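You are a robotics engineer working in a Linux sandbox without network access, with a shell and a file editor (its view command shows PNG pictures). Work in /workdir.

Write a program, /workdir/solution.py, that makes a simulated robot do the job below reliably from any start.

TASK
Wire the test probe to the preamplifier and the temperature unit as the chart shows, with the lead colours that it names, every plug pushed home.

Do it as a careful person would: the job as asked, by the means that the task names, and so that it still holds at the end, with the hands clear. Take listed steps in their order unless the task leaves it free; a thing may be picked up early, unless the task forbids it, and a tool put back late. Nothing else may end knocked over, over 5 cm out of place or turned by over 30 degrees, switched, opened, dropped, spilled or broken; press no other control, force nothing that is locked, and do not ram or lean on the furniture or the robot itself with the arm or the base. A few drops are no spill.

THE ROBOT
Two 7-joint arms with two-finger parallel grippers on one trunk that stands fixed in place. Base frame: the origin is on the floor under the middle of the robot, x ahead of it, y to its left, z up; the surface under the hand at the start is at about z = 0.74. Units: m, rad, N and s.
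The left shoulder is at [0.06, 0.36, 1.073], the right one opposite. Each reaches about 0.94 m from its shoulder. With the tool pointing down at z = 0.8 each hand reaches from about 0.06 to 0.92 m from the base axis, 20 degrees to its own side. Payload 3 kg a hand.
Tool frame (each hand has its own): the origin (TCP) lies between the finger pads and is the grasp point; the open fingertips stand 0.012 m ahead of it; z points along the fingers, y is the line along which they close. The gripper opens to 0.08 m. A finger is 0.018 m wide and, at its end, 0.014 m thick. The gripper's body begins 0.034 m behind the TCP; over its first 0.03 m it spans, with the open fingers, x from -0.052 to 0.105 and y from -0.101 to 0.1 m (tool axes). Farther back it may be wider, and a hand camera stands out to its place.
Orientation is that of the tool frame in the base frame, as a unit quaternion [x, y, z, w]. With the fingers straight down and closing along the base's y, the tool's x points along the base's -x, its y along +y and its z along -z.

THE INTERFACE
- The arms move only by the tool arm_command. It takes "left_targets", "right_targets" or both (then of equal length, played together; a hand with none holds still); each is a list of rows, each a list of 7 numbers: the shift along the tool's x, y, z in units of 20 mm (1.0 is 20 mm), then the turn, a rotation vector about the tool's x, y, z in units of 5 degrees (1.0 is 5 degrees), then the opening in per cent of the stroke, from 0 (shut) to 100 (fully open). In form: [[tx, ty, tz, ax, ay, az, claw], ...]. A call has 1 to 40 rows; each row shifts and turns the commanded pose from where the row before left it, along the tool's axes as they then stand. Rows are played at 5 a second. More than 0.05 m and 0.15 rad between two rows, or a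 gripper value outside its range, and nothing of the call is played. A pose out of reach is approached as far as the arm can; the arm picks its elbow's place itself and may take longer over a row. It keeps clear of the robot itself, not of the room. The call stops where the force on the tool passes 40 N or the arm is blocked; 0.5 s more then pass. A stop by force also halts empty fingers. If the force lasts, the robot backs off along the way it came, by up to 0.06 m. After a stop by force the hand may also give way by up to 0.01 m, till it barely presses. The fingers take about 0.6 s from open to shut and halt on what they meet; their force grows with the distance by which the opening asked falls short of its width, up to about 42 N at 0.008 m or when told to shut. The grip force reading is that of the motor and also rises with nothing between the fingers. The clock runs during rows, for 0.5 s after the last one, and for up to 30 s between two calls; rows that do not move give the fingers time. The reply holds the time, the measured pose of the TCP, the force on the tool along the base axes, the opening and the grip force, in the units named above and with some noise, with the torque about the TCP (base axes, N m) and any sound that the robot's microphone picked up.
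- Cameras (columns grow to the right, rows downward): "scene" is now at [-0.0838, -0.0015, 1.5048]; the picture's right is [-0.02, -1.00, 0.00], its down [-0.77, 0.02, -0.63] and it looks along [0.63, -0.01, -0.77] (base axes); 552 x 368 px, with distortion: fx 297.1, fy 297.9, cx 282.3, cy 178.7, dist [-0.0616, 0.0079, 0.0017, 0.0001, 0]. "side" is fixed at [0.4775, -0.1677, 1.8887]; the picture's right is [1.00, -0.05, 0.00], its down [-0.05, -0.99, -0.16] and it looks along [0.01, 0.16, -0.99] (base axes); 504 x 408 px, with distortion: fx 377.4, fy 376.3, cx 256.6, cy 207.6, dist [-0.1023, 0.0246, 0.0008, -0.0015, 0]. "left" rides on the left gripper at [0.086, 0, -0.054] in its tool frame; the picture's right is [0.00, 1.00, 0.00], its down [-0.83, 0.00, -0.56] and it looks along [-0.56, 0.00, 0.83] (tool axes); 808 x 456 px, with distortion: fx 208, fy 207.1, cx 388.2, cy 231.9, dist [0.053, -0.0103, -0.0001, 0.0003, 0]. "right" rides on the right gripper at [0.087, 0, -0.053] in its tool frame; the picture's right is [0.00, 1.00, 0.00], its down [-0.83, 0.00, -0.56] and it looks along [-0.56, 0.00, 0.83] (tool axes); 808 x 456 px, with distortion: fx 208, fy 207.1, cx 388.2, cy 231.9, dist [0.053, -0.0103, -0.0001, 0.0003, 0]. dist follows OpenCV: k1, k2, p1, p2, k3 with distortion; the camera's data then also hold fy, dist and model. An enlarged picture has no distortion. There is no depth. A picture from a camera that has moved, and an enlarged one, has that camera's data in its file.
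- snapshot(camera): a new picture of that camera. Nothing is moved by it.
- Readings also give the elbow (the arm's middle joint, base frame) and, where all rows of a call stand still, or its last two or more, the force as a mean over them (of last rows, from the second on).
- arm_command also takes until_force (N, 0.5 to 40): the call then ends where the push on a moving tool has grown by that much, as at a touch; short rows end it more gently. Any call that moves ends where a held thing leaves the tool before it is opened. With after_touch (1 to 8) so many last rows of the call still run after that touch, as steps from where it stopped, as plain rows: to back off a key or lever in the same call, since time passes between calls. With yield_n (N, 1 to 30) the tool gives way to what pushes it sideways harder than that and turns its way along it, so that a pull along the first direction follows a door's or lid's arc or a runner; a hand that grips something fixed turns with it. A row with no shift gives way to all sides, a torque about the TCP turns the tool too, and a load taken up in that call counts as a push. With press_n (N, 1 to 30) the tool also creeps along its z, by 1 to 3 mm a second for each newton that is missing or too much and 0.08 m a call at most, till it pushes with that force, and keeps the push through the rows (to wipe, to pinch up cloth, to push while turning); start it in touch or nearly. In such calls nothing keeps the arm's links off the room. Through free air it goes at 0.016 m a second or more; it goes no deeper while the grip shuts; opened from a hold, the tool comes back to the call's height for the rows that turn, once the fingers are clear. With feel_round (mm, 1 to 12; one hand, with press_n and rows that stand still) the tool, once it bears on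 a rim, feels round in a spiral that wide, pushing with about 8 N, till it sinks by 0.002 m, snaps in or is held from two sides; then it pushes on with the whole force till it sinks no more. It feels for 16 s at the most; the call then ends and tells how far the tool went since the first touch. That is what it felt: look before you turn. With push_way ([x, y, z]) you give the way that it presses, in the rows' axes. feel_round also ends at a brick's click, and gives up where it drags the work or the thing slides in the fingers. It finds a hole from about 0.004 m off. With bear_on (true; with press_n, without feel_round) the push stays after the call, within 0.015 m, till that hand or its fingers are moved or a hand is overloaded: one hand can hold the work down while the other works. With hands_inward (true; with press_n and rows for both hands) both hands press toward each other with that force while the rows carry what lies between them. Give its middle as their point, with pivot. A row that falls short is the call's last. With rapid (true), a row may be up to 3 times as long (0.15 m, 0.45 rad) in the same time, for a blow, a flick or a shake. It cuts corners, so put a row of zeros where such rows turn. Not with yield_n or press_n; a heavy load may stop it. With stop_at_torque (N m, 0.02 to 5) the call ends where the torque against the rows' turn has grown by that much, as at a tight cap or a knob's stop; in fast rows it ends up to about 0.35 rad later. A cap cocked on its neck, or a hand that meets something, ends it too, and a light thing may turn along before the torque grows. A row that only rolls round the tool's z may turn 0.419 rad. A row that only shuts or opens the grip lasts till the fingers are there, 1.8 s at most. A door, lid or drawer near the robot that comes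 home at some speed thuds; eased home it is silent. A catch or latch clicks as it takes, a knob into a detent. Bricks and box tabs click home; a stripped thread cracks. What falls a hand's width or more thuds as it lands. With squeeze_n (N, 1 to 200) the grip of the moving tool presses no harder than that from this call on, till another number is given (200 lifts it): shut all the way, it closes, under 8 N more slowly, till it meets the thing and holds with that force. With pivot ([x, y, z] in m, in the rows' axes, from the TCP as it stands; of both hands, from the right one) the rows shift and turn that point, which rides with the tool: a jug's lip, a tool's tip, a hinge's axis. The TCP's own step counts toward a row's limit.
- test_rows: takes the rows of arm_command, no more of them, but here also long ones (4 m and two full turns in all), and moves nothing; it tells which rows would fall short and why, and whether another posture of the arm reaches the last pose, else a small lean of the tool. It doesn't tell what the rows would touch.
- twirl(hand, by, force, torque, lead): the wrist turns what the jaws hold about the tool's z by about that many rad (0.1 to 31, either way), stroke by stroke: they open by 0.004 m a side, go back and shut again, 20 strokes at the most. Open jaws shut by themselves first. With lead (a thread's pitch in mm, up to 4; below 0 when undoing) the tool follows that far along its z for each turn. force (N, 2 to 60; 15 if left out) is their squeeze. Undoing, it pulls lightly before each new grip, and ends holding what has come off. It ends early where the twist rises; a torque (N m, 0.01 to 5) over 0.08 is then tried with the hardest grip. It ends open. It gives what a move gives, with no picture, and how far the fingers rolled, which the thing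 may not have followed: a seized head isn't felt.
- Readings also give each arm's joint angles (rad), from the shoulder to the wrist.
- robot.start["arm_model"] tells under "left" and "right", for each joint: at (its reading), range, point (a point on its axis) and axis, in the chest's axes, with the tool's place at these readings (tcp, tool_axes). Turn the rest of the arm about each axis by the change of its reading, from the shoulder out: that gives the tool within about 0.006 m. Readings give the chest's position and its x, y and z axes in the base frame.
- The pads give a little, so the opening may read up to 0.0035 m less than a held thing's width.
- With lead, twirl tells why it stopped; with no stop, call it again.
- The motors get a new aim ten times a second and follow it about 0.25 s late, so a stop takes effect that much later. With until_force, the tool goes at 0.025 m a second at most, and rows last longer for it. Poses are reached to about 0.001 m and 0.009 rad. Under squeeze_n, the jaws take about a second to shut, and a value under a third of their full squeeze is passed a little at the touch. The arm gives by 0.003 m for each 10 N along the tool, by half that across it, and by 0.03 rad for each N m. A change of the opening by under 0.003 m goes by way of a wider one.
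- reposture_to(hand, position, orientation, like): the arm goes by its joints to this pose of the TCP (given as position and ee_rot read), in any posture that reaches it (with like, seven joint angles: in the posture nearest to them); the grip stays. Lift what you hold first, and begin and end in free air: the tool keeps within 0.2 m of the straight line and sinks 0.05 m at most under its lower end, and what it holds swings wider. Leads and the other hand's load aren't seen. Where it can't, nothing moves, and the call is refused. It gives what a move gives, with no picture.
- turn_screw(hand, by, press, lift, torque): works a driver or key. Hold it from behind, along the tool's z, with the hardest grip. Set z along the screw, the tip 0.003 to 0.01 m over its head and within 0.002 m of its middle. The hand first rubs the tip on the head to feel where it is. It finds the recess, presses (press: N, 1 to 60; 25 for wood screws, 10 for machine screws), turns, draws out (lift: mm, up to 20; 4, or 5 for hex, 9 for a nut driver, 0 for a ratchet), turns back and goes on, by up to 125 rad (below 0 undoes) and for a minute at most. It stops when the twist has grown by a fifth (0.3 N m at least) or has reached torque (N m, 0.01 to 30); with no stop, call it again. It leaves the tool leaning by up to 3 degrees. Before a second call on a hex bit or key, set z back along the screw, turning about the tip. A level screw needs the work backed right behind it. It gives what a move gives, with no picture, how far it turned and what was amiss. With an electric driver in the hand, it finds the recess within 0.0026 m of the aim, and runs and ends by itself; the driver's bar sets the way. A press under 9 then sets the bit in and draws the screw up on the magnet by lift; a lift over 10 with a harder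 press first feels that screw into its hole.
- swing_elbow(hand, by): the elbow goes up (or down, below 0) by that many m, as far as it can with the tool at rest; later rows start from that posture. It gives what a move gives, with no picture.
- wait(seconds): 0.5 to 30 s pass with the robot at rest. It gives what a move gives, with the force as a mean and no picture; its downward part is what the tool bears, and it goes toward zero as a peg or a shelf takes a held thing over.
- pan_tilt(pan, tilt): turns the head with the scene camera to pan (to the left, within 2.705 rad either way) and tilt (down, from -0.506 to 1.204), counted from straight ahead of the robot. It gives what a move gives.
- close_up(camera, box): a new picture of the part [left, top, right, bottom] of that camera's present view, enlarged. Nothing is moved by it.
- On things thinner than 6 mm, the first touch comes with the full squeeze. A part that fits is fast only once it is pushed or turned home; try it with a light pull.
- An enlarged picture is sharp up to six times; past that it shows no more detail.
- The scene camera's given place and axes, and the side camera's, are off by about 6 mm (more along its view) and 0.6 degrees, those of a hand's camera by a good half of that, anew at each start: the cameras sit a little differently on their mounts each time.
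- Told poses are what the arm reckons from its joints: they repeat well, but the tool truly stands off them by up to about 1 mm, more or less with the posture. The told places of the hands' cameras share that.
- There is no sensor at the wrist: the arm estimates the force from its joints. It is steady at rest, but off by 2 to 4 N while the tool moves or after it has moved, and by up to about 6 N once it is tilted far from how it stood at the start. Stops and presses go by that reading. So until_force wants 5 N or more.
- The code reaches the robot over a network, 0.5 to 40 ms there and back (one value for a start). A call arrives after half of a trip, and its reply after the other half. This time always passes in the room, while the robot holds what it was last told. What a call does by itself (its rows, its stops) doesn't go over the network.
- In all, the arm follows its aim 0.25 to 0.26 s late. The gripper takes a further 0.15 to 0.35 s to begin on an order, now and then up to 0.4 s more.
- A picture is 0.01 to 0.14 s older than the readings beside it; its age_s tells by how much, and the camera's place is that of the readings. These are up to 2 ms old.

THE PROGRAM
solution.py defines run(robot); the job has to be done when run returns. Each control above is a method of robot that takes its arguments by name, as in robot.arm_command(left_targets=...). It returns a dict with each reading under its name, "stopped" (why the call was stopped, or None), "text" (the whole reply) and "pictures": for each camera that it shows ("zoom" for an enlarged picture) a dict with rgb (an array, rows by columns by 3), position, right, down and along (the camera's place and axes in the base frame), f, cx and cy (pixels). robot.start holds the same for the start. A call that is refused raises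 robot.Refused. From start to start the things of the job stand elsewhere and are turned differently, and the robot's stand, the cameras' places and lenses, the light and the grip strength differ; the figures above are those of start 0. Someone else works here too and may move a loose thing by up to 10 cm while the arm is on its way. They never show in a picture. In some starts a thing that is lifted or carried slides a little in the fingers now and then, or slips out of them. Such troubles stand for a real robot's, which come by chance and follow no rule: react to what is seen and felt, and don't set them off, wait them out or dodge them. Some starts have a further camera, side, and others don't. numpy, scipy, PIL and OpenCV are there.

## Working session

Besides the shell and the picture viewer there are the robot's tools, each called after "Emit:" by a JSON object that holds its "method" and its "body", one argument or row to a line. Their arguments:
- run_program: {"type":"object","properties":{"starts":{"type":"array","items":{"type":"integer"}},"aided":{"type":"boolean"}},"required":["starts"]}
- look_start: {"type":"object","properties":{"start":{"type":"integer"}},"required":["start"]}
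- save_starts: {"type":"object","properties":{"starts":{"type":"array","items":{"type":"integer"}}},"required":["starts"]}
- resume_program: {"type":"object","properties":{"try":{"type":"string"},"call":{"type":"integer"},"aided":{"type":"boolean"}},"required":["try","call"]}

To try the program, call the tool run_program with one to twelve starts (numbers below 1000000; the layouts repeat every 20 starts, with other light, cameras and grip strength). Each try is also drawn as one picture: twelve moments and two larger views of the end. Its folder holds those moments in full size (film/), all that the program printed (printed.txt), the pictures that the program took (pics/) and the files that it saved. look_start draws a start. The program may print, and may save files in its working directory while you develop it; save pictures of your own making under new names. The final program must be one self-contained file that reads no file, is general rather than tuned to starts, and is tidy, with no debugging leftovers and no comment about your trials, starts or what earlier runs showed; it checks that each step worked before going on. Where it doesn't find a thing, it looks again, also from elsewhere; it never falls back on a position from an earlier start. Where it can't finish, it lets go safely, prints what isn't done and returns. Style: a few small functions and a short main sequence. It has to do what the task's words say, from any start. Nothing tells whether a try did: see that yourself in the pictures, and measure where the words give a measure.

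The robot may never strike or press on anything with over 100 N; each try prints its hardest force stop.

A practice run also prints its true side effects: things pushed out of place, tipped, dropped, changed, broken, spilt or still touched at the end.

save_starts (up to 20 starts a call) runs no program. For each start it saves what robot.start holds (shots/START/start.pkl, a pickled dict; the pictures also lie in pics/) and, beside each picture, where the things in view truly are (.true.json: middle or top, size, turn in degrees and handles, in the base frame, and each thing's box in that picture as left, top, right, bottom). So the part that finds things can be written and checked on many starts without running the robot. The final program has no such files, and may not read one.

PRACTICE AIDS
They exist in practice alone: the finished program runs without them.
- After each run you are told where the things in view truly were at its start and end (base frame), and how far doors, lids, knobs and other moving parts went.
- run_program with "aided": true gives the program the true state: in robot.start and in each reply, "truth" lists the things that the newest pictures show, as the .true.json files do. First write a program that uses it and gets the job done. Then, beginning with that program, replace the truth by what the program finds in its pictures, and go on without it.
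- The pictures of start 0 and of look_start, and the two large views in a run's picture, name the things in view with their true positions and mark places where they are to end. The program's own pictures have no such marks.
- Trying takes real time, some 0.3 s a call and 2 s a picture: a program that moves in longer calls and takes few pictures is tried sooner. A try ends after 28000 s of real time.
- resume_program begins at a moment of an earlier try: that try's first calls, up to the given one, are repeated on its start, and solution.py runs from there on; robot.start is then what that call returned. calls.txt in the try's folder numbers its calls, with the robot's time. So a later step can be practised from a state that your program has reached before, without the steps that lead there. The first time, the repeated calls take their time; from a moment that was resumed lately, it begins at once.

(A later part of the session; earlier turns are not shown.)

Emit:
{"method": "run_program", "body": {
  "starts": [200,201,202,203,204,205,206,207,208,209,210,211],
  "aided": false
}}

```text
start 200: the program ran to its end; ended at 825 s after 495 calls; force stops 0; side effects: none; picture: runs/060_start200/film.png
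truly, at the start (base frame, m): blue lead middle [0.381, 0.193, 0.743]; blue plug middle [0.485, 0.294, 0.748], turned -73.0 degrees; blue plug middle [0.525, 0.169, 0.748], turned -73.0 degrees; red lead middle [0.399, 0.036, 0.743]; red plug middle [0.539, 0.076, 0.748], turned -101.0 degrees; red plug middle [0.513, -0.054, 0.748], turned -102.0 degrees; yellow lead middle [0.363, -0.054, 0.744]; yellow plug middle [0.497, -0.01, 0.748], turned -100.0 degrees; yellow plug middle [0.484, -0.141, 0.748], turned -99.0 degrees; green lead middle [0.413, -0.199, 0.743]; green plug middle [0.562, -0.177, 0.748], turned -113.0 degrees; green plug middle [0.511, -0.298, 0.748], turned -113.0 degrees; temperature unit middle [0.724, -0.322, 0.793], turned -105.0 degrees; preamplifier middle [0.699, 0.181, 0.793], turned -82.0 degrees; wiring chart middle [0.899, 0.19, 0.903], turned -90.0 degrees; test probe middle [0.707, -0.088, 0.88], turned -85.0 degrees
truly, at the end (base frame, m): blue lead middle [0.496, 0.029, 0.758]; blue plug middle [0.613, 0.144, 0.785], turned -82.0 degrees; blue plug middle [0.62, -0.07, 0.785], turned -85.0 degrees; red lead middle [0.512, -0.223, 0.759]; red plug middle [0.629, -0.17, 0.785], turned -85.0 degrees; red plug middle [0.646, -0.265, 0.785], turned -104.0 degrees; yellow lead middle [0.512, 0.029, 0.758]; yellow plug middle [0.606, 0.193, 0.785], turned -81.0 degrees; yellow plug middle [0.624, -0.12, 0.784], turned -86.0 degrees; green lead middle [0.492, 0.017, 0.761]; green plug middle [0.62, 0.094, 0.785], turned -82.0 degrees; green plug middle [0.615, -0.021, 0.785], turned -85.0 degrees; temperature unit middle [0.724, -0.322, 0.793], turned -105.0 degrees

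start 201: the program ran to its end; ended at 948 s after 570 calls; force stops 0; side effects: none; picture: runs/060_start201/film.png
truly, at the start (base frame, m): blue lead middle [0.326, 0.208, 0.744]; blue plug middle [0.454, 0.279, 0.748], turned -88.0 degrees; blue plug middle [0.458, 0.148, 0.748], turned -88.0 degrees; red lead middle [0.371, 0.117, 0.743]; red plug middle [0.501, 0.183, 0.748], turned -90.0 degrees; red plug middle [0.501, 0.051, 0.748], turned -90.0 degrees; yellow lead middle [0.412, -0.161, 0.744]; yellow plug middle [0.476, -0.028, 0.748], turned -54.0 degrees; yellow plug middle [0.554, -0.136, 0.748], turned -54.0 degrees; green lead middle [0.409, -0.252, 0.743]; green plug middle [0.537, -0.183, 0.748], turned -88.0 degrees; green plug middle [0.541, -0.315, 0.748], turned -89.0 degrees; temperature unit middle [0.693, -0.233, 0.793], turned -104.0 degrees; preamplifier middle [0.707, 0.287, 0.793], turned -89.0 degrees; test probe middle [0.705, 0.015, 0.88], turned -90.0 degrees; wiring chart middle [0.896, 0.305, 0.903], turned -90.0 degrees
truly, at the end (base frame, m): blue lead middle [0.522, 0.148, 0.762]; blue plug middle [0.62, 0.041, 0.785], turned -91.0 degrees; blue plug middle [0.617, 0.259, 0.785], turned -88.0 degrees; red lead middle [0.49, -0.115, 0.758]; red plug middle [0.62, -0.06, 0.785], turned -90.0 degrees; red plug middle [0.613, -0.178, 0.785], turned -103.0 degrees; yellow lead middle [0.516, 0.154, 0.77]; yellow plug middle [0.616, 0.309, 0.786], turned -87.0 degrees; yellow plug middle [0.62, -0.01, 0.785], turned 90.0 degrees; green lead middle [0.494, 0.158, 0.758]; green plug middle [0.618, 0.209, 0.785], turned -89.0 degrees; green plug middle [0.62, 0.09, 0.785], turned -90.0 degrees;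 preamplifier middle [0.707, 0.287, 0.793], turned -89.0 degrees

start 202: the program ran to its end; ended at 1108 s after 656 calls; force stops 0; side effects: none; picture: runs/060_start202/film.png
truly, at the start (base frame, m): blue lead middle [0.311, 0.259, 0.743]; blue plug middle [0.447, 0.31, 0.748], turned -96.0 degrees; blue plug middle [0.433, 0.18, 0.748], turned -96.0 degrees; red lead middle [0.384, 0.001, 0.744]; red plug middle [0.526, 0.049, 0.748], turned -97.0 degrees; red plug middle [0.497, -0.087, 0.748], turned -99.0 degrees; yellow lead middle [0.378, -0.137, 0.743]; yellow plug middle [0.48, -0.031, 0.748], turned -72.0 degrees; yellow plug middle [0.522, -0.161, 0.748], turned -72.0 degrees; green lead middle [0.32, -0.238, 0.744]; green plug middle [0.463, -0.218, 0.748], turned -109.0 degrees; green plug middle [0.421, -0.343, 0.748], turned -109.0 degrees; temperature unit middle [0.668, -0.256, 0.793], turned -98.0 degrees; preamplifier middle [0.643, 0.243, 0.793], turned -81.0 degrees; test probe middle [0.664, -0.012, 0.88], turned -91.0 degrees; wiring chart middle [0.847, 0.207, 0.903], turned -91.0 degrees
truly, at the end (base frame, m): blue lead middle [0.446, 0.101, 0.757]; blue plug middle [0.558, 0.204, 0.785], turned -81.0 degrees; blue plug middle [0.579, 0.015, 0.785], turned -91.0 degrees; red lead middle [0.454, -0.136, 0.76]; red plug middle [0.577, -0.085, 0.785], turned -92.0 degrees; red plug middle [0.583, -0.21, 0.785], turned -97.0 degrees; yellow lead middle [0.453, 0.104, 0.761]; yellow plug middle [0.55, 0.253, 0.785], turned -80.0 degrees; yellow plug middle [0.578, -0.035, 0.785], turned -92.0 degrees; green lead middle [0.446, 0.092, 0.768]; green plug middle [0.581, 0.065, 0.785], turned 91.0 degrees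; green plug middle [0.566, 0.154, 0.785], turned 99.0 degrees; preamplifier middle [0.643, 0.243, 0.793], turned -81.0 degrees; temperature unit middle [0.668, -0.256, 0.793], turned -98.0 degrees

start 203: the program ran to its end; ended at 1025 s after 601 calls; force stops 0; side effects: none; picture: runs/060_start203/film.png
truly, at the start (base frame, m): blue lead middle [0.341, 0.323, 0.743]; blue plug middle [0.436, 0.433, 0.748], turned -68.0 degrees; blue plug middle [0.486, 0.311, 0.748], turned -68.0 degrees; red lead middle [0.301, 0.01, 0.743]; red plug middle [0.406, 0.112, 0.748], turned -73.0 degrees; red plug middle [0.443, -0.014, 0.748], turned -75.0 degrees; yellow lead middle [0.401, -0.001, 0.744]; yellow plug middle [0.517, 0.086, 0.748], turned -81.0 degrees; yellow plug middle [0.54, -0.043, 0.748], turned -80.0 degrees; green lead middle [0.324, -0.237, 0.743]; green plug middle [0.413, -0.121, 0.748], turned -64.0 degrees; green plug middle [0.47, -0.24, 0.748], turned -64.0 degrees; temperature unit middle [0.658, -0.146, 0.793], turned -89.0 degrees; preamplifier middle [0.651, 0.336, 0.793], turned -88.0 degrees; wiring chart middle [0.846, 0.325, 0.903], turned -90.0 degrees; test probe middle [0.658, 0.083, 0.88], turned -89.0 degrees
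truly, at the end (base frame, m): blue lead middle [0.449, 0.186, 0.761]; blue plug middle [0.573, 0.108, 0.784], turned 101.0 degrees; blue plug middle [0.561, 0.308, 0.785], turned -88.0 degrees; red lead middle [0.445, -0.053, 0.759]; red plug middle [0.575, 0.008, 0.785], turned -90.0 degrees; red plug middle [0.568, -0.113, 0.785], turned -89.0 degrees; yellow lead middle [0.457, 0.206, 0.773]; yellow plug middle [0.56, 0.358, 0.784], turned -88.0 degrees; yellow plug middle [0.574, 0.057, 0.785], turned -89.0 degrees; green lead middle [0.47, 0.248, 0.772]; green plug middle [0.563, 0.258, 0.785], turned 92.0 degrees; green plug middle [0.574, 0.158, 0.784], turned -90.0 degrees; preamplifier middle [0.651, 0.336, 0.793], turned -88.0 degrees

start 204: the program ran to its end; ended at 1153 s after 638 calls; force stops 0; side effects: none; picture: runs/060_start204/film.png
truly, at the start (base frame, m): blue lead middle [0.38, 0.239, 0.743]; blue plug middle [0.504, 0.314, 0.748], turned -86.0 degrees; blue plug middle [0.514, 0.183, 0.748], turned -86.0 degrees; red lead middle [0.408, -0.072, 0.743]; red plug middle [0.535, -0.001, 0.748], turned -88.0 degrees; red plug middle [0.54, -0.133, 0.748], turned -88.0 degrees; yellow lead middle [0.391, -0.161, 0.744]; yellow plug middle [0.513, -0.081, 0.748], turned -83.0 degrees; yellow plug middle [0.527, -0.212, 0.748], turned -84.0 degrees; green lead middle [0.343, -0.339, 0.743]; green plug middle [0.483, -0.302, 0.748], turned -102.0 degrees; green plug middle [0.456, -0.431, 0.748], turned -102.0 degrees; temperature unit middle [0.646, -0.33, 0.793], turned -95.0 degrees; preamplifier middle [0.646, 0.173, 0.793], turned -95.0 degrees; test probe middle [0.655, -0.085, 0.88], turned -90.0 degrees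; wiring chart middle [0.844, 0.148, 0.903], turned -89.0 degrees
truly, at the end (base frame, m): blue lead middle [0.443, 0.049, 0.758]; blue plug middle [0.554, 0.156, 0.785], turned -95.0 degrees; blue plug middle [0.57, -0.06, 0.785], turned -90.0 degrees; red lead middle [0.438, -0.217, 0.759]; red plug middle [0.57, -0.16, 0.785], turned -90.0 degrees; red plug middle [0.559, -0.287, 0.785], turned -95.0 degrees; yellow lead middle [0.462, 0.051, 0.767]; yellow plug middle [0.559, 0.206, 0.785], turned -95.0 degrees; yellow plug middle [0.57, -0.11, 0.785], turned -90.0 degrees; green lead middle [0.451, 0.064, 0.763]; green plug middle [0.57, -0.01, 0.785], turned -91.0 degrees; green plug middle [0.549, 0.106, 0.785], turned -95.0 degrees; temperature unit middle [0.646, -0.33, 0.793], turned -95.0 degrees

start 205: the program ran to its end; ended at 933 s after 564 calls; force stops 0; side effects: none; picture: runs/060_start205/film.png
truly, at the start (base frame, m): blue lead middle [0.413, 0.264, 0.743]; blue plug middle [0.505, 0.377, 0.748], turned -66.0 degrees; blue plug middle [0.558, 0.256, 0.748], turned -66.0 degrees; red lead middle [0.378, 0.07, 0.743]; red plug middle [0.469, 0.163, 0.748], turned -80.0 degrees; red plug middle [0.538, 0.036, 0.748], turned -81.0 degrees; yellow lead middle [0.389, 0.066, 0.744]; yellow plug middle [0.533, 0.082, 0.748], turned -110.0 degrees; yellow plug middle [0.489, -0.042, 0.748], turned -111.0 degrees; green lead middle [0.391, -0.22, 0.743]; green plug middle [0.523, -0.158, 0.748], turned -92.0 degrees; green plug middle [0.519, -0.29, 0.748], turned -92.0 degrees; preamplifier middle [0.691, 0.264, 0.793], turned -93.0 degrees; temperature unit middle [0.716, -0.231, 0.793], turned -104.0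 degrees; test probe middle [0.68, 0.017, 0.88], turned -88.0 degrees; wiring chart middle [0.887, 0.309, 0.903], turned -89.0 degrees
truly, at the end (base frame, m): blue lead middle [0.475, 0.143, 0.758]; blue plug middle [0.599, 0.244, 0.785], turned -93.0 degrees; blue plug middle [0.594, 0.039, 0.785], turned -88.0 degrees; red lead middle [0.508, -0.137, 0.771]; red plug middle [0.597, -0.061, 0.785], turned -87.0 degrees; red plug middle [0.637, -0.175, 0.785], turned -104.0 degrees; yellow lead middle [0.497, 0.137, 0.76]; yellow plug middle [0.595, -0.011, 0.785], turned 92.0 degrees; yellow plug middle [0.602, 0.294, 0.785], turned -92.0 degrees; green lead middle [0.468, 0.141, 0.76]; green plug middle [0.597, 0.194, 0.785], turned -93.0 degrees; green plug middle [0.592, 0.089, 0.785], turned -88.0 degrees; preamplifier middle [0.691, 0.264, 0.793], turned -93.0 degrees

start 206: the program ran to its end; ended at 1435 s after 820 calls; force stops 3, the hardest at 40 N; side effects: none; picture: runs/060_start206/film.png
truly, at the start (base frame, m): blue lead middle [0.379, 0.308, 0.743]; blue plug middle [0.49, 0.402, 0.748], turned -77.0 degrees; blue plug middle [0.52, 0.274, 0.748], turned -77.0 degrees; red lead middle [0.382, 0.103, 0.743]; red plug middle [0.501, 0.187, 0.748], turned -82.0 degrees; red plug middle [0.52, 0.056, 0.748], turned -82.0 degrees; yellow lead middle [0.324, 0.011, 0.744]; yellow plug middle [0.439, 0.099, 0.748], turned -78.0 degrees; yellow plug middle [0.464, -0.029, 0.748], turned -79.0 degrees; green lead middle [0.306, -0.263, 0.743]; green plug middle [0.42, -0.174, 0.748], turned -79.0 degrees; green plug middle [0.446, -0.303, 0.748], turned -79.0 degrees; temperature unit middle [0.698, -0.225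, 0.793], turned -109.0 degrees; test probe middle [0.651, 0.013, 0.88], turned -94.0 degrees; preamplifier middle [0.639, 0.277, 0.793], turned -89.0 degrees; wiring chart middle [0.844, 0.294, 0.903], turned -91.0 degrees
truly, at the end (base frame, m): blue lead middle [0.454, 0.138, 0.787]; blue plug middle [0.568, 0.044, 0.784], turned 87.0 degrees; blue plug middle [0.549, 0.25, 0.784], turned -89.0 degrees; red lead middle [0.471, -0.114, 0.757]; red plug middle [0.561, -0.056, 0.785], turned -94.0 degrees; red plug middle [0.624, -0.162, 0.785], turned -109.0 degrees; yellow lead middle [0.45, 0.145, 0.773]; yellow plug middle [0.564, -0.006, 0.785], turned 86.0 degrees; yellow plug middle [0.549, 0.3, 0.785], turned 91.0 degrees; green lead middle [0.454, 0.135, 0.761]; green plug middle [0.571, 0.093, 0.785], turned -94.0 degrees; green plug middle [0.55, 0.201, 0.785], turned -90.0 degrees; preamplifier middle [0.64, 0.277, 0.793], turned -89.0 degrees

start 207: the program ran to its end; ended at 1831 s after 1099 calls; force stops 0; side effects: none; picture: runs/060_start207/film.png
truly, at the start (base frame, m): blue lead middle [0.306, 0.261, 0.744]; blue plug middle [0.399, 0.374, 0.748], turned -67.0 degrees; blue plug middle [0.451, 0.252, 0.748], turned -64.0 degrees; red lead middle [0.391, 0.152, 0.743]; red plug middle [0.526, 0.2, 0.748], turned -100.0 degrees; red plug middle [0.512, 0.069, 0.748], turned -95.0 degrees; yellow lead middle [0.359, -0.031, 0.743]; yellow plug middle [0.495, 0.021, 0.748], turned -96.0 degrees; yellow plug middle [0.481, -0.111, 0.748], turned -96.0 degrees; green lead middle [0.37, -0.231, 0.743]; green plug middle [0.515, -0.218, 0.748], turned -112.0 degrees; green plug middle [0.466, -0.341, 0.748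], turned -112.0 degrees; preamplifier middle [0.662, 0.265, 0.793], turned -93.0 degrees; wiring chart middle [0.849, 0.29, 0.903], turned -90.0 degrees; test probe middle [0.664, 0.015, 0.88], turned -87.0 degrees; temperature unit middle [0.659, -0.219, 0.793], turned -108.0 degrees
truly, at the end (base frame, m): blue lead middle [0.462, 0.118, 0.758]; blue plug middle [0.57, 0.244, 0.785], turned 87.0 degrees; blue plug middle [0.578, 0.035, 0.785], turned -86.0 degrees; red lead middle [0.469, -0.124, 0.773]; red plug middle [0.583, -0.065, 0.785], turned -86.0 degrees; red plug middle [0.583, -0.159, 0.785], turned 73.0 degrees; yellow lead middle [0.474, 0.139, 0.758]; yellow plug middle [0.573, 0.294, 0.785], turned -92.0 degrees; yellow plug middle [0.581, -0.015, 0.785], turned -87.0 degrees; green lead middle [0.452, 0.125, 0.775]; green plug middle [0.575, 0.085, 0.785], turned -87.0 degrees; green plug middle [0.568, 0.194, 0.785], turned 86.0 degrees; preamplifier middle [0.662, 0.265, 0.793], turned -93.0 degrees; temperature unit middle [0.659, -0.219, 0.793], turned -108.0 degrees

start 208: the program ran to its end; ended at 836 s after 499 calls; force stops 0; side effects: none; picture: runs/060_start208/film.png
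truly, at the start (base frame, m): blue lead middle [0.4, 0.164, 0.744]; blue plug middle [0.533, 0.199, 0.748], turned -104.0 degrees; blue plug middle [0.521, 0.072, 0.748], turned -103.0 degrees; red lead middle [0.484, 0.158, 0.743]; red plug middle [0.619, 0.208, 0.748], turned -100.0 degrees; red plug middle [0.605, 0.076, 0.748], turned -96.0 degrees; yellow lead middle [0.441, -0.04, 0.743]; yellow plug middle [0.572, 0.025, 0.748], turned -91.0 degrees; yellow plug middle [0.57, -0.107, 0.748], turned -91.0 degrees; green lead middle [0.471, -0.335, 0.743]; green plug middle [0.574, -0.232, 0.748], turned -72.0 degrees; green plug middle [0.615, -0.358, 0.748], turned -72.0 degrees; temperature unit middle [0.813, -0.253, 0.793], turned -89.0 degrees; preamplifier middle [0.754, 0.231, 0.793], turned -87.0 degrees; test probe middle [0.766, -0.03, 0.88], turned -92.0 degrees
truly, at the end (base frame, m): blue lead middle [0.577, 0.097, 0.76]; blue plug middle [0.682, -0.002, 0.785], turned -92.0 degrees; blue plug middle [0.665, 0.201, 0.785], turned -86.0 degrees; red lead middle [0.575, -0.167, 0.76]; red plug middle [0.679, -0.102, 0.785], turned -92.0 degrees; red plug middle [0.722, -0.218, 0.785], turned -90.0 degrees; yellow lead middle [0.565, 0.098, 0.761]; yellow plug middle [0.663, 0.251, 0.785], turned -87.0 degrees; yellow plug middle [0.681, -0.052, 0.785], turned -92.0 degrees; green lead middle [0.562, 0.134, 0.765]; green plug middle [0.667, 0.151, 0.785], turned -86.0 degrees; green plug middle [0.684, 0.048, 0.785], turned -92.0 degrees

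start 209: the program ran to its end; ended at 817 s after 499 calls; force stops 0; side effects: none; picture: runs/060_start209/film.png
truly, at the start (base frame, m): blue lead middle [0.356, 0.175, 0.743]; blue plug middle [0.494, 0.222, 0.748], turned -98.0 degrees; blue plug middle [0.475, 0.091, 0.748], turned -98.0 degrees; red lead middle [0.324, -0.054, 0.744]; red plug middle [0.461, 0.022, 0.748], turned -85.0 degrees; red plug middle [0.446, -0.124, 0.748], turned -88.0 degrees; yellow lead middle [0.357, -0.168, 0.743]; yellow plug middle [0.448, -0.054, 0.748], turned -68.0 degrees; yellow plug middle [0.502, -0.175, 0.748], turned -65.0 degrees; green lead middle [0.341, -0.392, 0.743]; green plug middle [0.483, -0.361, 0.748], turned -105.0 degrees; green plug middle [0.45, -0.489, 0.748], turned -105.0 degrees; wiring chart middle [0.835, 0.148, 0.903], turned -89.0 degrees; temperature unit middle [0.655, -0.361, 0.793], turned -93.0 degrees; preamplifier middle [0.636, 0.138, 0.793], turned -84.0 degrees; test probe middle [0.646, -0.115, 0.88], turned -86.0 degrees
truly, at the end (base frame, m): blue lead middle [0.432, -0.003, 0.76]; blue plug middle [0.549, 0.104, 0.785], turned -84.0 degrees; blue plug middle [0.56, -0.096, 0.785], turned -86.0 degrees; red lead middle [0.44, -0.264, 0.76]; red plug middle [0.566, -0.195, 0.785], turned -87.0 degrees; red plug middle [0.567, -0.321, 0.785], turned -93.0 degrees; yellow lead middle [0.448, 0.002, 0.762]; yellow plug middle [0.563, -0.145, 0.785], turned -87.0 degrees; yellow plug middle [0.544, 0.154, 0.785], turned 96.0 degrees; green lead middle [0.429, -0.003, 0.777]; green plug middle [0.556, -0.046, 0.784], turned -85.0 degrees; green plug middle [0.554, 0.055, 0.785], turned 96.0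 degrees; temperature unit middle [0.655, -0.361, 0.793], turned -93.0 degrees

start 210: the program ran to its end; ended at 824 s after 495 calls; force stops 0; side effects: none; picture: runs/060_start210/film.png
truly, at the start (base frame, m): blue lead middle [0.27, 0.158, 0.741]; blue plug middle [0.415, 0.154, 0.748], turned -118.0 degrees; blue plug middle [0.353, 0.038, 0.748], turned -118.0 degrees; red lead middle [0.329, -0.016, 0.743]; red plug middle [0.444, 0.073, 0.748], turned -79.0 degrees; red plug middle [0.469, -0.056, 0.748], turned -79.0 degrees; yellow lead middle [0.356, -0.155, 0.743]; yellow plug middle [0.492, -0.106, 0.748], turned -97.0 degrees; yellow plug middle [0.476, -0.237, 0.748], turned -97.0 degrees; green lead middle [0.423, -0.386, 0.743]; green plug middle [0.558, -0.333, 0.748], turned -96.0 degrees; green plug middle [0.545, -0.465, 0.748], turned -96.0 degrees; preamplifier middle [0.639, 0.166, 0.793], turned -90.0 degrees; wiring chart middle [0.848, 0.177, 0.903], turned -91.0 degrees; temperature unit middle [0.737, -0.305, 0.793], turned -100.0 degrees; test probe middle [0.655, -0.085, 0.88], turned -90.0 degrees
truly, at the end (base frame, m): blue lead middle [0.439, 0.029, 0.759]; blue plug middle [0.573, -0.058, 0.785], turned 90.0 degrees; blue plug middle [0.548, 0.14, 0.785], turned -89.0 degrees; red lead middle [0.502, -0.184, 0.769]; red plug middle [0.654, -0.255, 0.785], turned -101.0 degrees; red plug middle [0.572, -0.159, 0.785], turned -90.0 degrees; yellow lead middle [0.451, 0.036, 0.764]; yellow plug middle [0.547, 0.19, 0.785], turned -89.0 degrees; yellow plug middle [0.572, -0.108, 0.784], turned -92.0 degrees; green lead middle [0.434, 0.031, 0.763]; green plug middle [0.549, 0.09, 0.786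], turned -89.0 degrees; green plug middle [0.573, -0.009, 0.785], turned -89.0 degrees

start 211: the program ran to its end; ended at 1198 s after 674 calls; force stops 0; side effects: none; picture: runs/060_start211/film.png
truly, at the start (base frame, m): blue lead middle [0.478, 0.134, 0.744]; blue plug middle [0.549, 0.246, 0.748], turned -69.0 degrees; blue plug middle [0.638, 0.136, 0.748], turned -65.0 degrees; red lead middle [0.471, 0.122, 0.743]; red plug middle [0.599, 0.189, 0.748], turned -89.0 degrees; red plug middle [0.601, 0.057, 0.748], turned -89.0 degrees; yellow lead middle [0.508, -0.047, 0.743]; yellow plug middle [0.649, -0.01, 0.748], turned -102.0 degrees; yellow plug middle [0.62, -0.139, 0.748], turned -102.0 degrees; green lead middle [0.437, -0.239, 0.742]; green plug middle [0.572, -0.184, 0.748], turned -94.0 degrees; green plug middle [0.562, -0.314, 0.748], turned -94.0 degrees; preamplifier middle [0.8, 0.296, 0.793], turned -80.0 degrees; temperature unit middle [0.822, -0.192, 0.793], turned -90.0 degrees; test probe middle [0.779, 0.031, 0.88], turned -90.0 degrees
truly, at the end (base frame, m): blue lead middle [0.583, 0.157, 0.757]; blue plug middle [0.715, 0.256, 0.785], turned -80.0 degrees; blue plug middle [0.694, 0.057, 0.784], turned -90.0 degrees; red lead middle [0.588, -0.093, 0.758]; red plug middle [0.694, -0.043, 0.785], turned -91.0 degrees; red plug middle [0.732, -0.156, 0.785], turned -90.0 degrees; yellow lead middle [0.592, 0.152, 0.765]; yellow plug middle [0.707, 0.306, 0.785], turned -81.0 degrees; yellow plug middle [0.694, 0.007, 0.785], turned -90.0 degrees; green lead middle [0.584, 0.154, 0.76]; green plug middle [0.724, 0.207, 0.785], turned -81.0 degrees; green plug middle [0.694, 0.107, 0.785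], turned -90.0 degrees
```

```bash
cd /workdir && sed -n 1,460p solution.py
```

```text
"""Wire the test probe to the preamplifier and the temperature unit as the chart shows.

Poses are 4x4 matrices. A hand's pose has x ahead, y to the left and z up when its fingers point
down; a plug's has x along its pin; a socket's and a box's have x pointing into the front face.
Lengths are in metres and angles in degrees.
"""
from contextlib import suppress
from dataclasses import dataclass, field, replace
from itertools import product

import cv2
import numpy as np
from numpy.linalg import inv, norm
from scipy.optimize import least_squares
from scipy.spatial.transform import Rotation

TABLE = 0.74
SOCKET_Z = TABLE + 0.045
BOX_TOP = TABLE + 0.107
BOX_DEPTH = 0.15
BOX_WIDTH = {4: 0.22, 2: 0.16}            # by the number of sockets
SOCKET_PITCH = {4: 0.05, 2: 0.07}
LABEL_Z, TITLE_Z = 0.0236, 0.0492         # above the sockets
HUES = {"red": 0, "yellow": 48, "green": 135, "blue": 222}
BOOST = {"red": 1.0, "yellow": 0.95, "green": 1.38, "blue": 1.05}   # makes the colours equally strong
RADIUS, REAR, FRONT = 0.008, -0.013, 0.007  # a plug's coloured barrel, counted from the plug's middle
TIP, HOME = 0.025, 0.015                  # from a plug's middle to its tip, and to the face when it is home
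PLUG_Z, CABLE_Z = TABLE + RADIUS, TABLE + 0.0022
TILT, LEAST_TILT = 23, 17                 # forward lean of a hand that plugs in; with less it meets the box
HIGH = BOX_TOP + 0.025                    # a hand at this height clears the tops of the boxes
OVERHEAD = TABLE + 0.32                   # and at this height what stands on them
HANGING = TABLE + 0.53                    # a lead held at this height hangs clear of the table
TUG = 9                                   # the most that a lead is pulled with, in newtons
POSTURES = {"left": [-0.2, -0.6, 0.0, 2.6, 0.0, 1.2, -0.2],     # joint angles of the arms at rest: the right
            "right": [-1.1, -0.8, 0.7, 2.5, 0.5, 1.3, -0.7]}    # elbow is tucked in, away from the wall
TILE, TILE_RES = 0.022, 0.0004            # size and grain of the pieces by which a face is matched


class Snag(Exception):
    """A step did not work out."""


# ---------------------------------------------------------------- geometry

def frame(x=0.0, y=0.0, z=0.0, yaw=0.0, pitch=0.0, roll=0.0):
    """A pose, or a stack of poses if given arrays. Pitch raises the x axis."""
    x, y, z, yaw, pitch, roll = np.broadcast_arrays(x, y, z, yaw, pitch, roll)
    pose = np.zeros(x.shape + (4, 4))
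    pose[..., :3, :3] = Rotation.from_euler("ZYX", np.stack([yaw, -pitch, roll], -1), degrees=True).as_matrix()
    pose[..., 3] = np.stack([x, y, z, np.ones(x.shape)], -1)
    return pose


def place(pose, points):
    """Points given in a pose's own axes, in the outer frame."""
    return np.atleast_2d(points) @ np.swapaxes(pose[..., :3, :3], -1, -2) + pose[..., None, :3, 3]


def spot(pose):
    return pose[:3, 3]


def heading(pose):
    return np.degrees(np.arctan2(pose[1, 0], pose[0, 0]))


def slope(pose):
    return np.degrees(np.arcsin(pose[2, 0]))


def raised(pose, height=HIGH):
    return frame(z=height - pose[2, 3]) @ pose


def lattice(xs, ys, zs):
    return np.array(list(product(xs, ys, zs)), float)


def between(start, end, step, turn):
    """Evenly spaced poses after start up to end, at most step metres and turn radians apart."""
    swing = Rotation.from_matrix(start[:3, :3].T @ end[:3, :3]).as_rotvec()
    count = int(np.ceil(max(norm(spot(end) - spot(start)) / step, norm(swing) / turn, 1)))
    shares = np.arange(1, count + 1)[:, None] / count
    poses = frame(*(spot(start) + shares * (spot(end) - spot(start))).T)
    poses[:, :3, :3] = start[:3, :3] @ Rotation.from_rotvec(shares * swing).as_matrix()
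    return list(poses)


def search(score, spread, rounds=14, count=240):
    """Cross-entropy search round zero: the best parameters found, and their score."""
    random = np.random.default_rng(0)
    best, scatter = np.zeros(len(spread)), np.diag(np.square(spread))
    for _ in range(rounds):
        trials = random.multivariate_normal(best, scatter, count)
        steps = trials[np.argsort(-score(trials))[:count // 8]] - best
        best, scatter = best + steps.mean(0), steps.T @ steps / len(steps)
    return best, score(best[None])[0]


# ---------------------------------------------------------------- cameras and hands

def camera_pose(picture):
    pose = frame(*picture["position"])
    pose[:3, :3] = np.transpose([picture["right"], picture["down"], picture["along"]])
    return pose


class View:
    """A picture and the pose of the camera that took it."""

    def __init__(self, picture, pose, gains=1.0):
        self.rgb = np.float32(picture["rgb"] * gains)
        self.grey = self.rgb.mean(2)
        self.pose, self.tints = pose, {}
        self.lens = np.array([[picture["f"], 0, picture["cx"]], [0, picture["f"], picture["cy"]], [0, 0, 1]])

    def tint(self, colour):
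        """How strongly each pixel has a lead's colour, from 0 to 1."""
        if colour not in self.tints:
            chroma = self.rgb @ np.exp(1j * np.radians(np.array([0, 120, 240]) - HUES[colour]))
            strength = np.maximum(chroma.real - np.abs(chroma.imag), 0) / (self.rgb.max(2) + 25)
            self.tints[colour] = np.float32(BOOST[colour] * strength)
        return self.tints[colour]

    def pixels(self, points):
        rays = (points - spot(self.pose)) @ self.pose[:3, :3] @ self.lens.T
        return rays[..., :2] / np.maximum(rays[..., 2:], 1e-3)

    def sample(self, image, points):
        return cv2.remap(image, self.pixels(points).astype(np.float32), None, cv2.INTER_LINEAR,
                         borderMode=cv2.BORDER_REPLICATE)

    def share(self, colour, poses, xs, ys):
        """The mean tint of a colour on a grid in the x-y plane of each of the poses."""
        return self.sample(self.tint(colour), place(poses, lattice(xs, ys, [0]))).mean(1)

    def flat(self, image, pose, width, height, res):
        """The image redrawn on the y-z plane of a pose, as seen along its x axis."""
        size = 2 * round(width / res / 2) + 1, 2 * round(height / res / 2) + 1
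        corner = place(pose, [0, size[0] // 2 * res, size[1] // 2 * res])[0]
        sheet = np.transpose([-res * pose[:3, 1], -res * pose[:3, 2], corner - spot(self.pose)])
        return cv2.warpPerspective(image, self.lens @ self.pose[:3, :3].T @ sheet, size,
                                   flags=cv2.INTER_LINEAR | cv2.WARP_INVERSE_MAP)


class Hand:
    """One arm with its gripper and camera."""
    FLIP = np.array([-1.0, 1.0, -1.0])    # between a hand's axes and the tool's

    def __init__(self, robot, side):
        self.robot, self.side = robot, side
        self.outward = 1 if side == "left" else -1
        self.note(robot.start)
        self.goal, self.opening, self.gains = self.pose, 0.08, 1.0
        self.mount = inv(self.pose) @ camera_pose(robot.start["pictures"][side])

    @property
    def empty(self):
        return self.opening > 0 or self.width < 0.0015

    def note(self, reply):
        self.pose = frame(*reply[self.side + "_position"])
        self.pose[:3, :3] = Rotation.from_quat(reply[self.side + "_ee_rot"]).as_matrix() * self.FLIP
        self.force = np.array(reply[self.side + "_wrist_force"])
        self.width = reply[self.side + "_gripper_width"]
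        self.heard = str(reply.get("heard", ""))
        self.joints = reply[self.side + "_joint angles"]
        self.stopped = reply["stopped"]

    def order(self, control, **arguments):
        try:
            return getattr(self.robot, control)(**arguments)
        except self.robot.Refused as refusal:
            raise Snag(f"the {self.side} arm refused ({refusal})") from None

    def rows(self, poses):
        rows = []
        for start, end in zip([self.goal, *poses], poses):
            step = inv(start) @ end
            turn = Rotation.from_matrix(step[:3, :3]).as_rotvec(degrees=True)
            rows.append([*(spot(step) * self.FLIP / 0.02), *(turn * self.FLIP / 5), self.opening / 0.0008])
        return {self.side + "_targets": np.round(rows, 6).tolist()}

    def play(self, poses, **options):
        """One row for each pose. Tells whether the arm stopped early."""
        for first in range(0, len(poses), 40):
            self.note(self.order("arm_command", **self.rows(poses[first:first + 40]), **options))
            self.goal = self.pose if self.stopped else poses[first:first + 40][-1]
            if self.stopped:
                break
        return bool(self.stopped)

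    def check_arrival(self):
        miss = norm(spot(self.pose) - spot(self.goal))
        if miss > 0.002:
            self.goal = self.pose
        if self.stopped or miss > 0.01:
            raise Snag(f"the {self.side} arm did not arrive ({self.stopped or 'out of reach'})")

    def go(self, *stations, step=0.04, **options):
        """Move straight from station to station."""
        poses = [self.goal]
        for station in stations:
            poses += between(poses[-1], station, step, 0.13)
        self.play(poses[1:], **options)
        self.check_arrival()

    def carry(self, *stations):
        """Move slowly with a lead in the fingers, giving up where it is lost and going back where it pulls."""
        for station in stations:
            start, rest = self.goal, self.force
            for _ in range(2):
                if not self.play(between(self.goal, station, 0.04, 0.13), until_force=TUG) or self.empty:
                    break
                if norm(self.force - rest) > 2.5:
                    self.play(between(self.goal, start, 0.04, 0.13), until_force=15)
                    raise Snag("the lead is caught")
            self.check_arrival()

    def reposture(self, pose):
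        """Go to a pose by the joints, in the posture nearest to the arm's one at rest."""
        turn = Rotation.from_matrix(pose[:3, :3] * self.FLIP).as_quat()
        self.note(self.order("reposture_to", hand=self.side, position=spot(pose).tolist(), orientation=turn.tolist(),
                             like=POSTURES[self.side]))
        self.goal = self.pose
        self.go(pose)

    def travel(self, pose):
        """Move through free air, changing the arm's posture if the straight way is out of reach."""
        if not self.empty:
            self.carry(pose)
        elif self.reaches(pose):
            self.go(pose)
        else:
            self.reposture(pose)

    def settle(self, pose):
        """Correct what the arm's readings say is missing to a pose that it has just been sent to."""
        self.go(pose @ inv(self.pose) @ self.goal)

    def set_fingers(self, opening):
        self.opening = opening
        self.play([self.goal] * 3)

    def reaches(self, *stations):
        return not any("fall short" in key for key in self.order("test_rows", **self.rows(stations)))

    def look(self, points):
        """An enlarged picture that covers the points."""
        pose, wide = self.pose @ self.mount, self.robot.start["pictures"][self.side]
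        size = np.array(wide["rgb"].shape[1::-1])
        pixels = np.clip(View(wide, pose).pixels(points), 0, size)
        half = np.maximum(np.ptp(pixels, axis=0) / 2, size / 12)
        middle = np.clip((pixels.min(0) + pixels.max(0)) / 2, half, size - half)
        box = [int(round(edge)) for edge in (*(middle - half), *(middle + half))]
        return View(self.order("close_up", camera=self.side, box=box)["pictures"]["zoom"], pose, self.gains)


def pad_edges(width):
    """Points on the outline of the dark finger pads as the hand's camera sees it, and the ways outward."""
    points, ways = [], []
    for side, share in product((-1, 1), np.linspace(0, 1, 8)):
        across = side * (width / 2 + 0.003 + 0.004 * share)
        points += [(-0.009, side * (width / 2 + 0.0091), 0.005 - 0.012 * share), (-0.009, across, -0.0092),
                   (0.009, across, 0.0058)]
        ways += [(0, side, 0), (0, 0, -1), (0, 0, 1)]
    return np.array(points), np.array(ways)


def calibrate(hand):
    """Learn how the camera really sits from the finger pads, and its colour cast from the table behind them."""
    hand.opening = 0.04
    hand.travel(frame(0.34, 0.28 * hand.outward, 1.1, pitch=-25))
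    view = hand.look(place(hand.pose, lattice([-0.009], [-0.045, 0.045], [-0.026, 0.03])))
    points, ways = pad_edges(hand.width)
    light = np.sqrt(np.minimum(cv2.GaussianBlur(view.grey, (0, 0), 1.5), np.median(view.grey)))

    def shifts(trials):
        return hand.mount @ frame(*trials.T) @ inv(hand.mount)

    def contrast(trials):
        seen = hand.pose @ inv(shifts(trials))
        return sum(view.sample(light, place(seen, points + gap * ways))
                   - view.sample(light, place(seen, points - gap * ways))
                   for gap in (0.0003, 0.001, 0.002, 0.004)).mean(1)

    best, score = search(contrast, [0.004, 0.004, 0.005, 0.3], rounds=20, count=1200)
    if score > 4:
        hand.mount = hand.mount @ frame(*best)
    white = np.median(view.rgb, axis=(0, 1))
    hand.gains = white.mean() / white


# ---------------------------------------------------------------- boxes and sockets

@dataclass(eq=False)
class Box:
    pose: np.ndarray                      # the middle of the row of sockets
    count: int
    face: np.ndarray = None               # picture of the front, from just under the sockets to its top
    nudges: int = 0

    @property
    def offsets(self):
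        return SOCKET_PITCH[self.count] * ((self.count - 1) / 2 - np.arange(self.count))

    def corners(self, margin):
        half = BOX_WIDTH[self.count] / 2 + margin
        return place(self.pose, lattice([0], [-half, half], [-0.015 - margin, 0.06 + margin]))

    def cut(self, y, z, width, height):
        row, column = np.array(self.face.shape) // 2 - [round((z - LABEL_Z) / TILE_RES), round(y / TILE_RES)]
        across, up = round(width / TILE_RES / 2), round(height / TILE_RES / 2)
        return self.face[row - up:row + up + 1, column - across:column + across + 1]

    def tiles(self):
        """The sockets and the pieces of print on the face, as (y, z, picture)."""
        places = [(y + aside, LABEL_Z) for y in self.offsets for aside in (-0.008, 0.008)]
        places += [(y, 0) for y in self.offsets] + [(y, TITLE_Z) for y in np.arange(-0.06, 0.061, 0.02)]
        places = np.round(np.array(places) / TILE_RES) * TILE_RES
        return [(y, z, self.cut(y, z, TILE, TILE)) for y, z in places]


@dataclass(eq=False)
class Socket:
    box: Box
    offset: float
    colour: str                           # of the lead that belongs in it
    wired: bool = False                   # a plug is in it
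    snapped: bool = False                 # and was heard to snap home

    @property
    def pose(self):
        return self.box.pose @ frame(y=self.offset)


def radii(res):
    steps = np.arange(-round(TILE / res / 2), round(TILE / res / 2) + 1) * res
    return np.hypot(*np.meshgrid(steps, steps))


def socket_tile(res):
    """What a socket looks like: a dark hole in a light ring with a dark outline."""
    shade = np.select([radii(res) < 0.0034, radii(res) < 0.0093], [0, 1], 0.3)
    return cv2.GaussianBlur(shade.astype(np.float32), (0, 0), 0.0006 / res)


def match_tile(image, tile, res):
    """Likeness of the tile's round middle to each place in the image."""
    mask = (radii(res) < 0.0102).astype(np.float32)
    likeness = cv2.matchTemplate(image - image.mean(), tile - tile.mean(), cv2.TM_CCOEFF_NORMED, mask=mask)
    return np.where(np.abs(likeness) <= 1, likeness, 0)


def find_sockets(view, res=0.0008):
    """Floor-plan places at which the view shows a socket, as (likeness, x, y)."""
    found, tile = [], socket_tile(res)
    grey = cv2.GaussianBlur(view.grey, (0, 0), 0.7)
    for yaw, reach in product((-25, 0, 25), np.arange(0.14, 0.54, 0.0015)):
        pose = frame(*spot(view.pose)[:2], SOCKET_Z, yaw) @ frame(reach)
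        likeness = match_tile(view.flat(grey, pose, 0.7, TILE, res), tile, res)[0]
        for column in np.flatnonzero(likeness > 0.7):
            found.append((likeness[column], *place(pose, [0, (len(likeness) // 2 - column) * res, 0])[0, :2]))
    return found


def group_sockets(found):
    """Boxes, from left to right, wherever sockets stand in an evenly spaced row."""
    sockets, boxes = [], []
    for _, *point in sorted(found, reverse=True):
        if all(norm(point - other) > 0.03 for other in sockets):
            sockets.append(np.array(point))
    for count in sorted(SOCKET_PITCH, reverse=True):
        for left, right in product(sockets, sockets):
            across = left - right
            row = np.linspace(left, right, count)
            if (across[1] > 0.6 * norm(across) and abs(norm(across) / (count - 1) / SOCKET_PITCH[count] - 1) < 0.1
                    and all(norm(sockets - point, axis=1).min() < 0.008 for point in row)
                    and all(norm(row.mean(0) - spot(box.pose)[:2]) > 0.16 for box in boxes)):
                boxes.append(Box(frame(*row.mean(0), SOCKET_Z, np.degrees(np.arctan2(-across[0], across[1]))), count))
    return sorted(boxes, key=lambda box: -box.pose[1, 3])


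def align(view, pose, tiles, least):
    """The pose at which a face with these tiles (y, z, picture) is seen, or None if too few of them fit."""
    for reach in (0.012, 0.003):
        points, seen = [], []
        for y, z, tile in tiles:
            patch = view.flat(view.grey, pose @ frame(0, y, z), TILE + 2 * reach, TILE + 2 * reach, TILE_RES)
            likeness = match_tile(patch, tile, TILE_RES)
            _, best, _, peak = cv2.minMaxLoc(likeness)
            if best > 0.7:
                points.append((0, y, z))
                seen.append((0, *((y, z) + (len(likeness) // 2 - np.array(peak)) * TILE_RES)))
        if len(points) < least:
            return None
        seen = view.pixels(place(pose, seen))
        millimetre = view.lens[0, 0] / norm(spot(pose) - spot(view.pose)) / 1000

        def misses(change):
            moved = pose @ frame(*change)
            return np.append((view.pixels(place(moved, points)) - seen) / millimetre, (moved[2, 3] - SOCKET_Z) * 200)

        fit = least_squares(misses, np.zeros(4), loss="soft_l1", f_scale=0.3, x_scale=[1, 1, 1, 1000])
        pose = pose @ frame(*fit.x)
    return pose if np.sum(norm(fit.fun[:-1].reshape(-1, 2), axis=1) < 1) >= least else None


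def nearer_hand(hands, pose):
    return hands[int(pose[1, 3] < 0)]


def park(*hands):
    """Take empty hands out of the way, and unwind their arms."""
    for hand in hands:
        pose = frame(0.42, 0.43 * hand.outward, 1.1)
        if hand.goal[2, 3] < BOX_TOP:
            hand.go(raised(hand.goal))
        hand.opening = 0.08
        if not np.allclose(hand.goal, pose):
            hand.travel(pose)
        if not np.allclose(hand.joints, POSTURES[hand.side], atol=0.6):
            hand.reposture(pose)


def before(pose):
    """Where a hand stands to see the face round a socket or of a box."""
    return pose @ frame(-0.075, 0, 0.118, pitch=TILT)


def study_face(hands, box, aside=0.0):
    """Look at a box from the front, to learn its exact pose and keep a picture of its face."""
    hand = nearer_hand(hands, box.pose)
    hand.travel(before(box.pose @ frame(y=aside)))
    view = hand.look(box.corners(0.02))
    park(hand)
    pose = align(view, box.pose, [(y, 0, socket_tile(TILE_RES)) for y in box.offsets], box.count)
    if pose is not None:
        box.pose = pose
        box.face = view.flat(view.grey, pose @ frame(z=LABEL_Z), BOX_WIDTH[box.count], 0.076, TILE_RES)
    return pose is not None


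def find_boxes(hands):
    """The three boxes, looked for from one place after another."""
    boxes = []
    for x, y in ((0.47, 0.18), (0.52, 0.3), (0.52, 0.05), (0.45, 0.38)):
        found = []
        for hand in hands:
            hand.travel(frame(x, y * hand.outward, 0.98, pitch=18))
            ahead = lattice([x + 0.06, x + 0.38], hand.pose[1, 3] + [-0.27, 0.27], [0.76, 0.81])
            found += find_sockets(hand.look(ahead))
            park(hand)
        for box in group_sockets(found):
            if all(norm(spot(box.pose) - spot(other.pose)) > 0.15 for other in boxes) and study_face(hands, box):
                boxes.append(box)
        if len(boxes) == 3:
            return sorted(boxes, key=lambda box: -box.pose[1, 3])
    raise Snag("the three boxes were not found")
```

```bash
cd /workdir && for s in 200 201 202 203 204 205 206 207 208 209 210 211; do echo "== $s"; cat runs/060_start$s/printed.txt; done; python3 dev/ends.py 060; cat dev/ends.py
```

```text
== 200
== 201
== 202
== 203
== 204
== 205
== 206
== 207
== 208
== 209
== 210
== 211
import cv2,numpy as np,glob,os,sys
rows=[]
for r in sorted(glob.glob(f'runs/{sys.argv[1]}_start*'), key=lambda r:int(r.split('start')[1])):
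    fs=sorted(glob.glob(r+'/pics/*_zoom.png'),key=lambda f:int(os.path.basename(f).split('_')[0]))[-3:]
    ims=[cv2.resize(cv2.imread(f)[::-1,::-1][110:410,100:708],(260,128),interpolation=cv2.INTER_AREA) for f in fs]
    im=np.ascontiguousarray(np.hstack(ims)); cv2.putText(im,r.split('start')[1],(2,122),0,0.6,(255,0,255),2); rows.append(cv2.copyMakeBorder(im,0,3,0,6,0))
    if os.path.getsize(r+'/printed.txt'): print(r, open(r+'/printed.txt').read())
while len(rows)%2: rows.append(rows[0]*0)
cv2.imwrite('v/m.jpg',np.vstack([np.hstack(rows[i:i+2]) for i in range(0,len(rows),2)]),[1,93])
```

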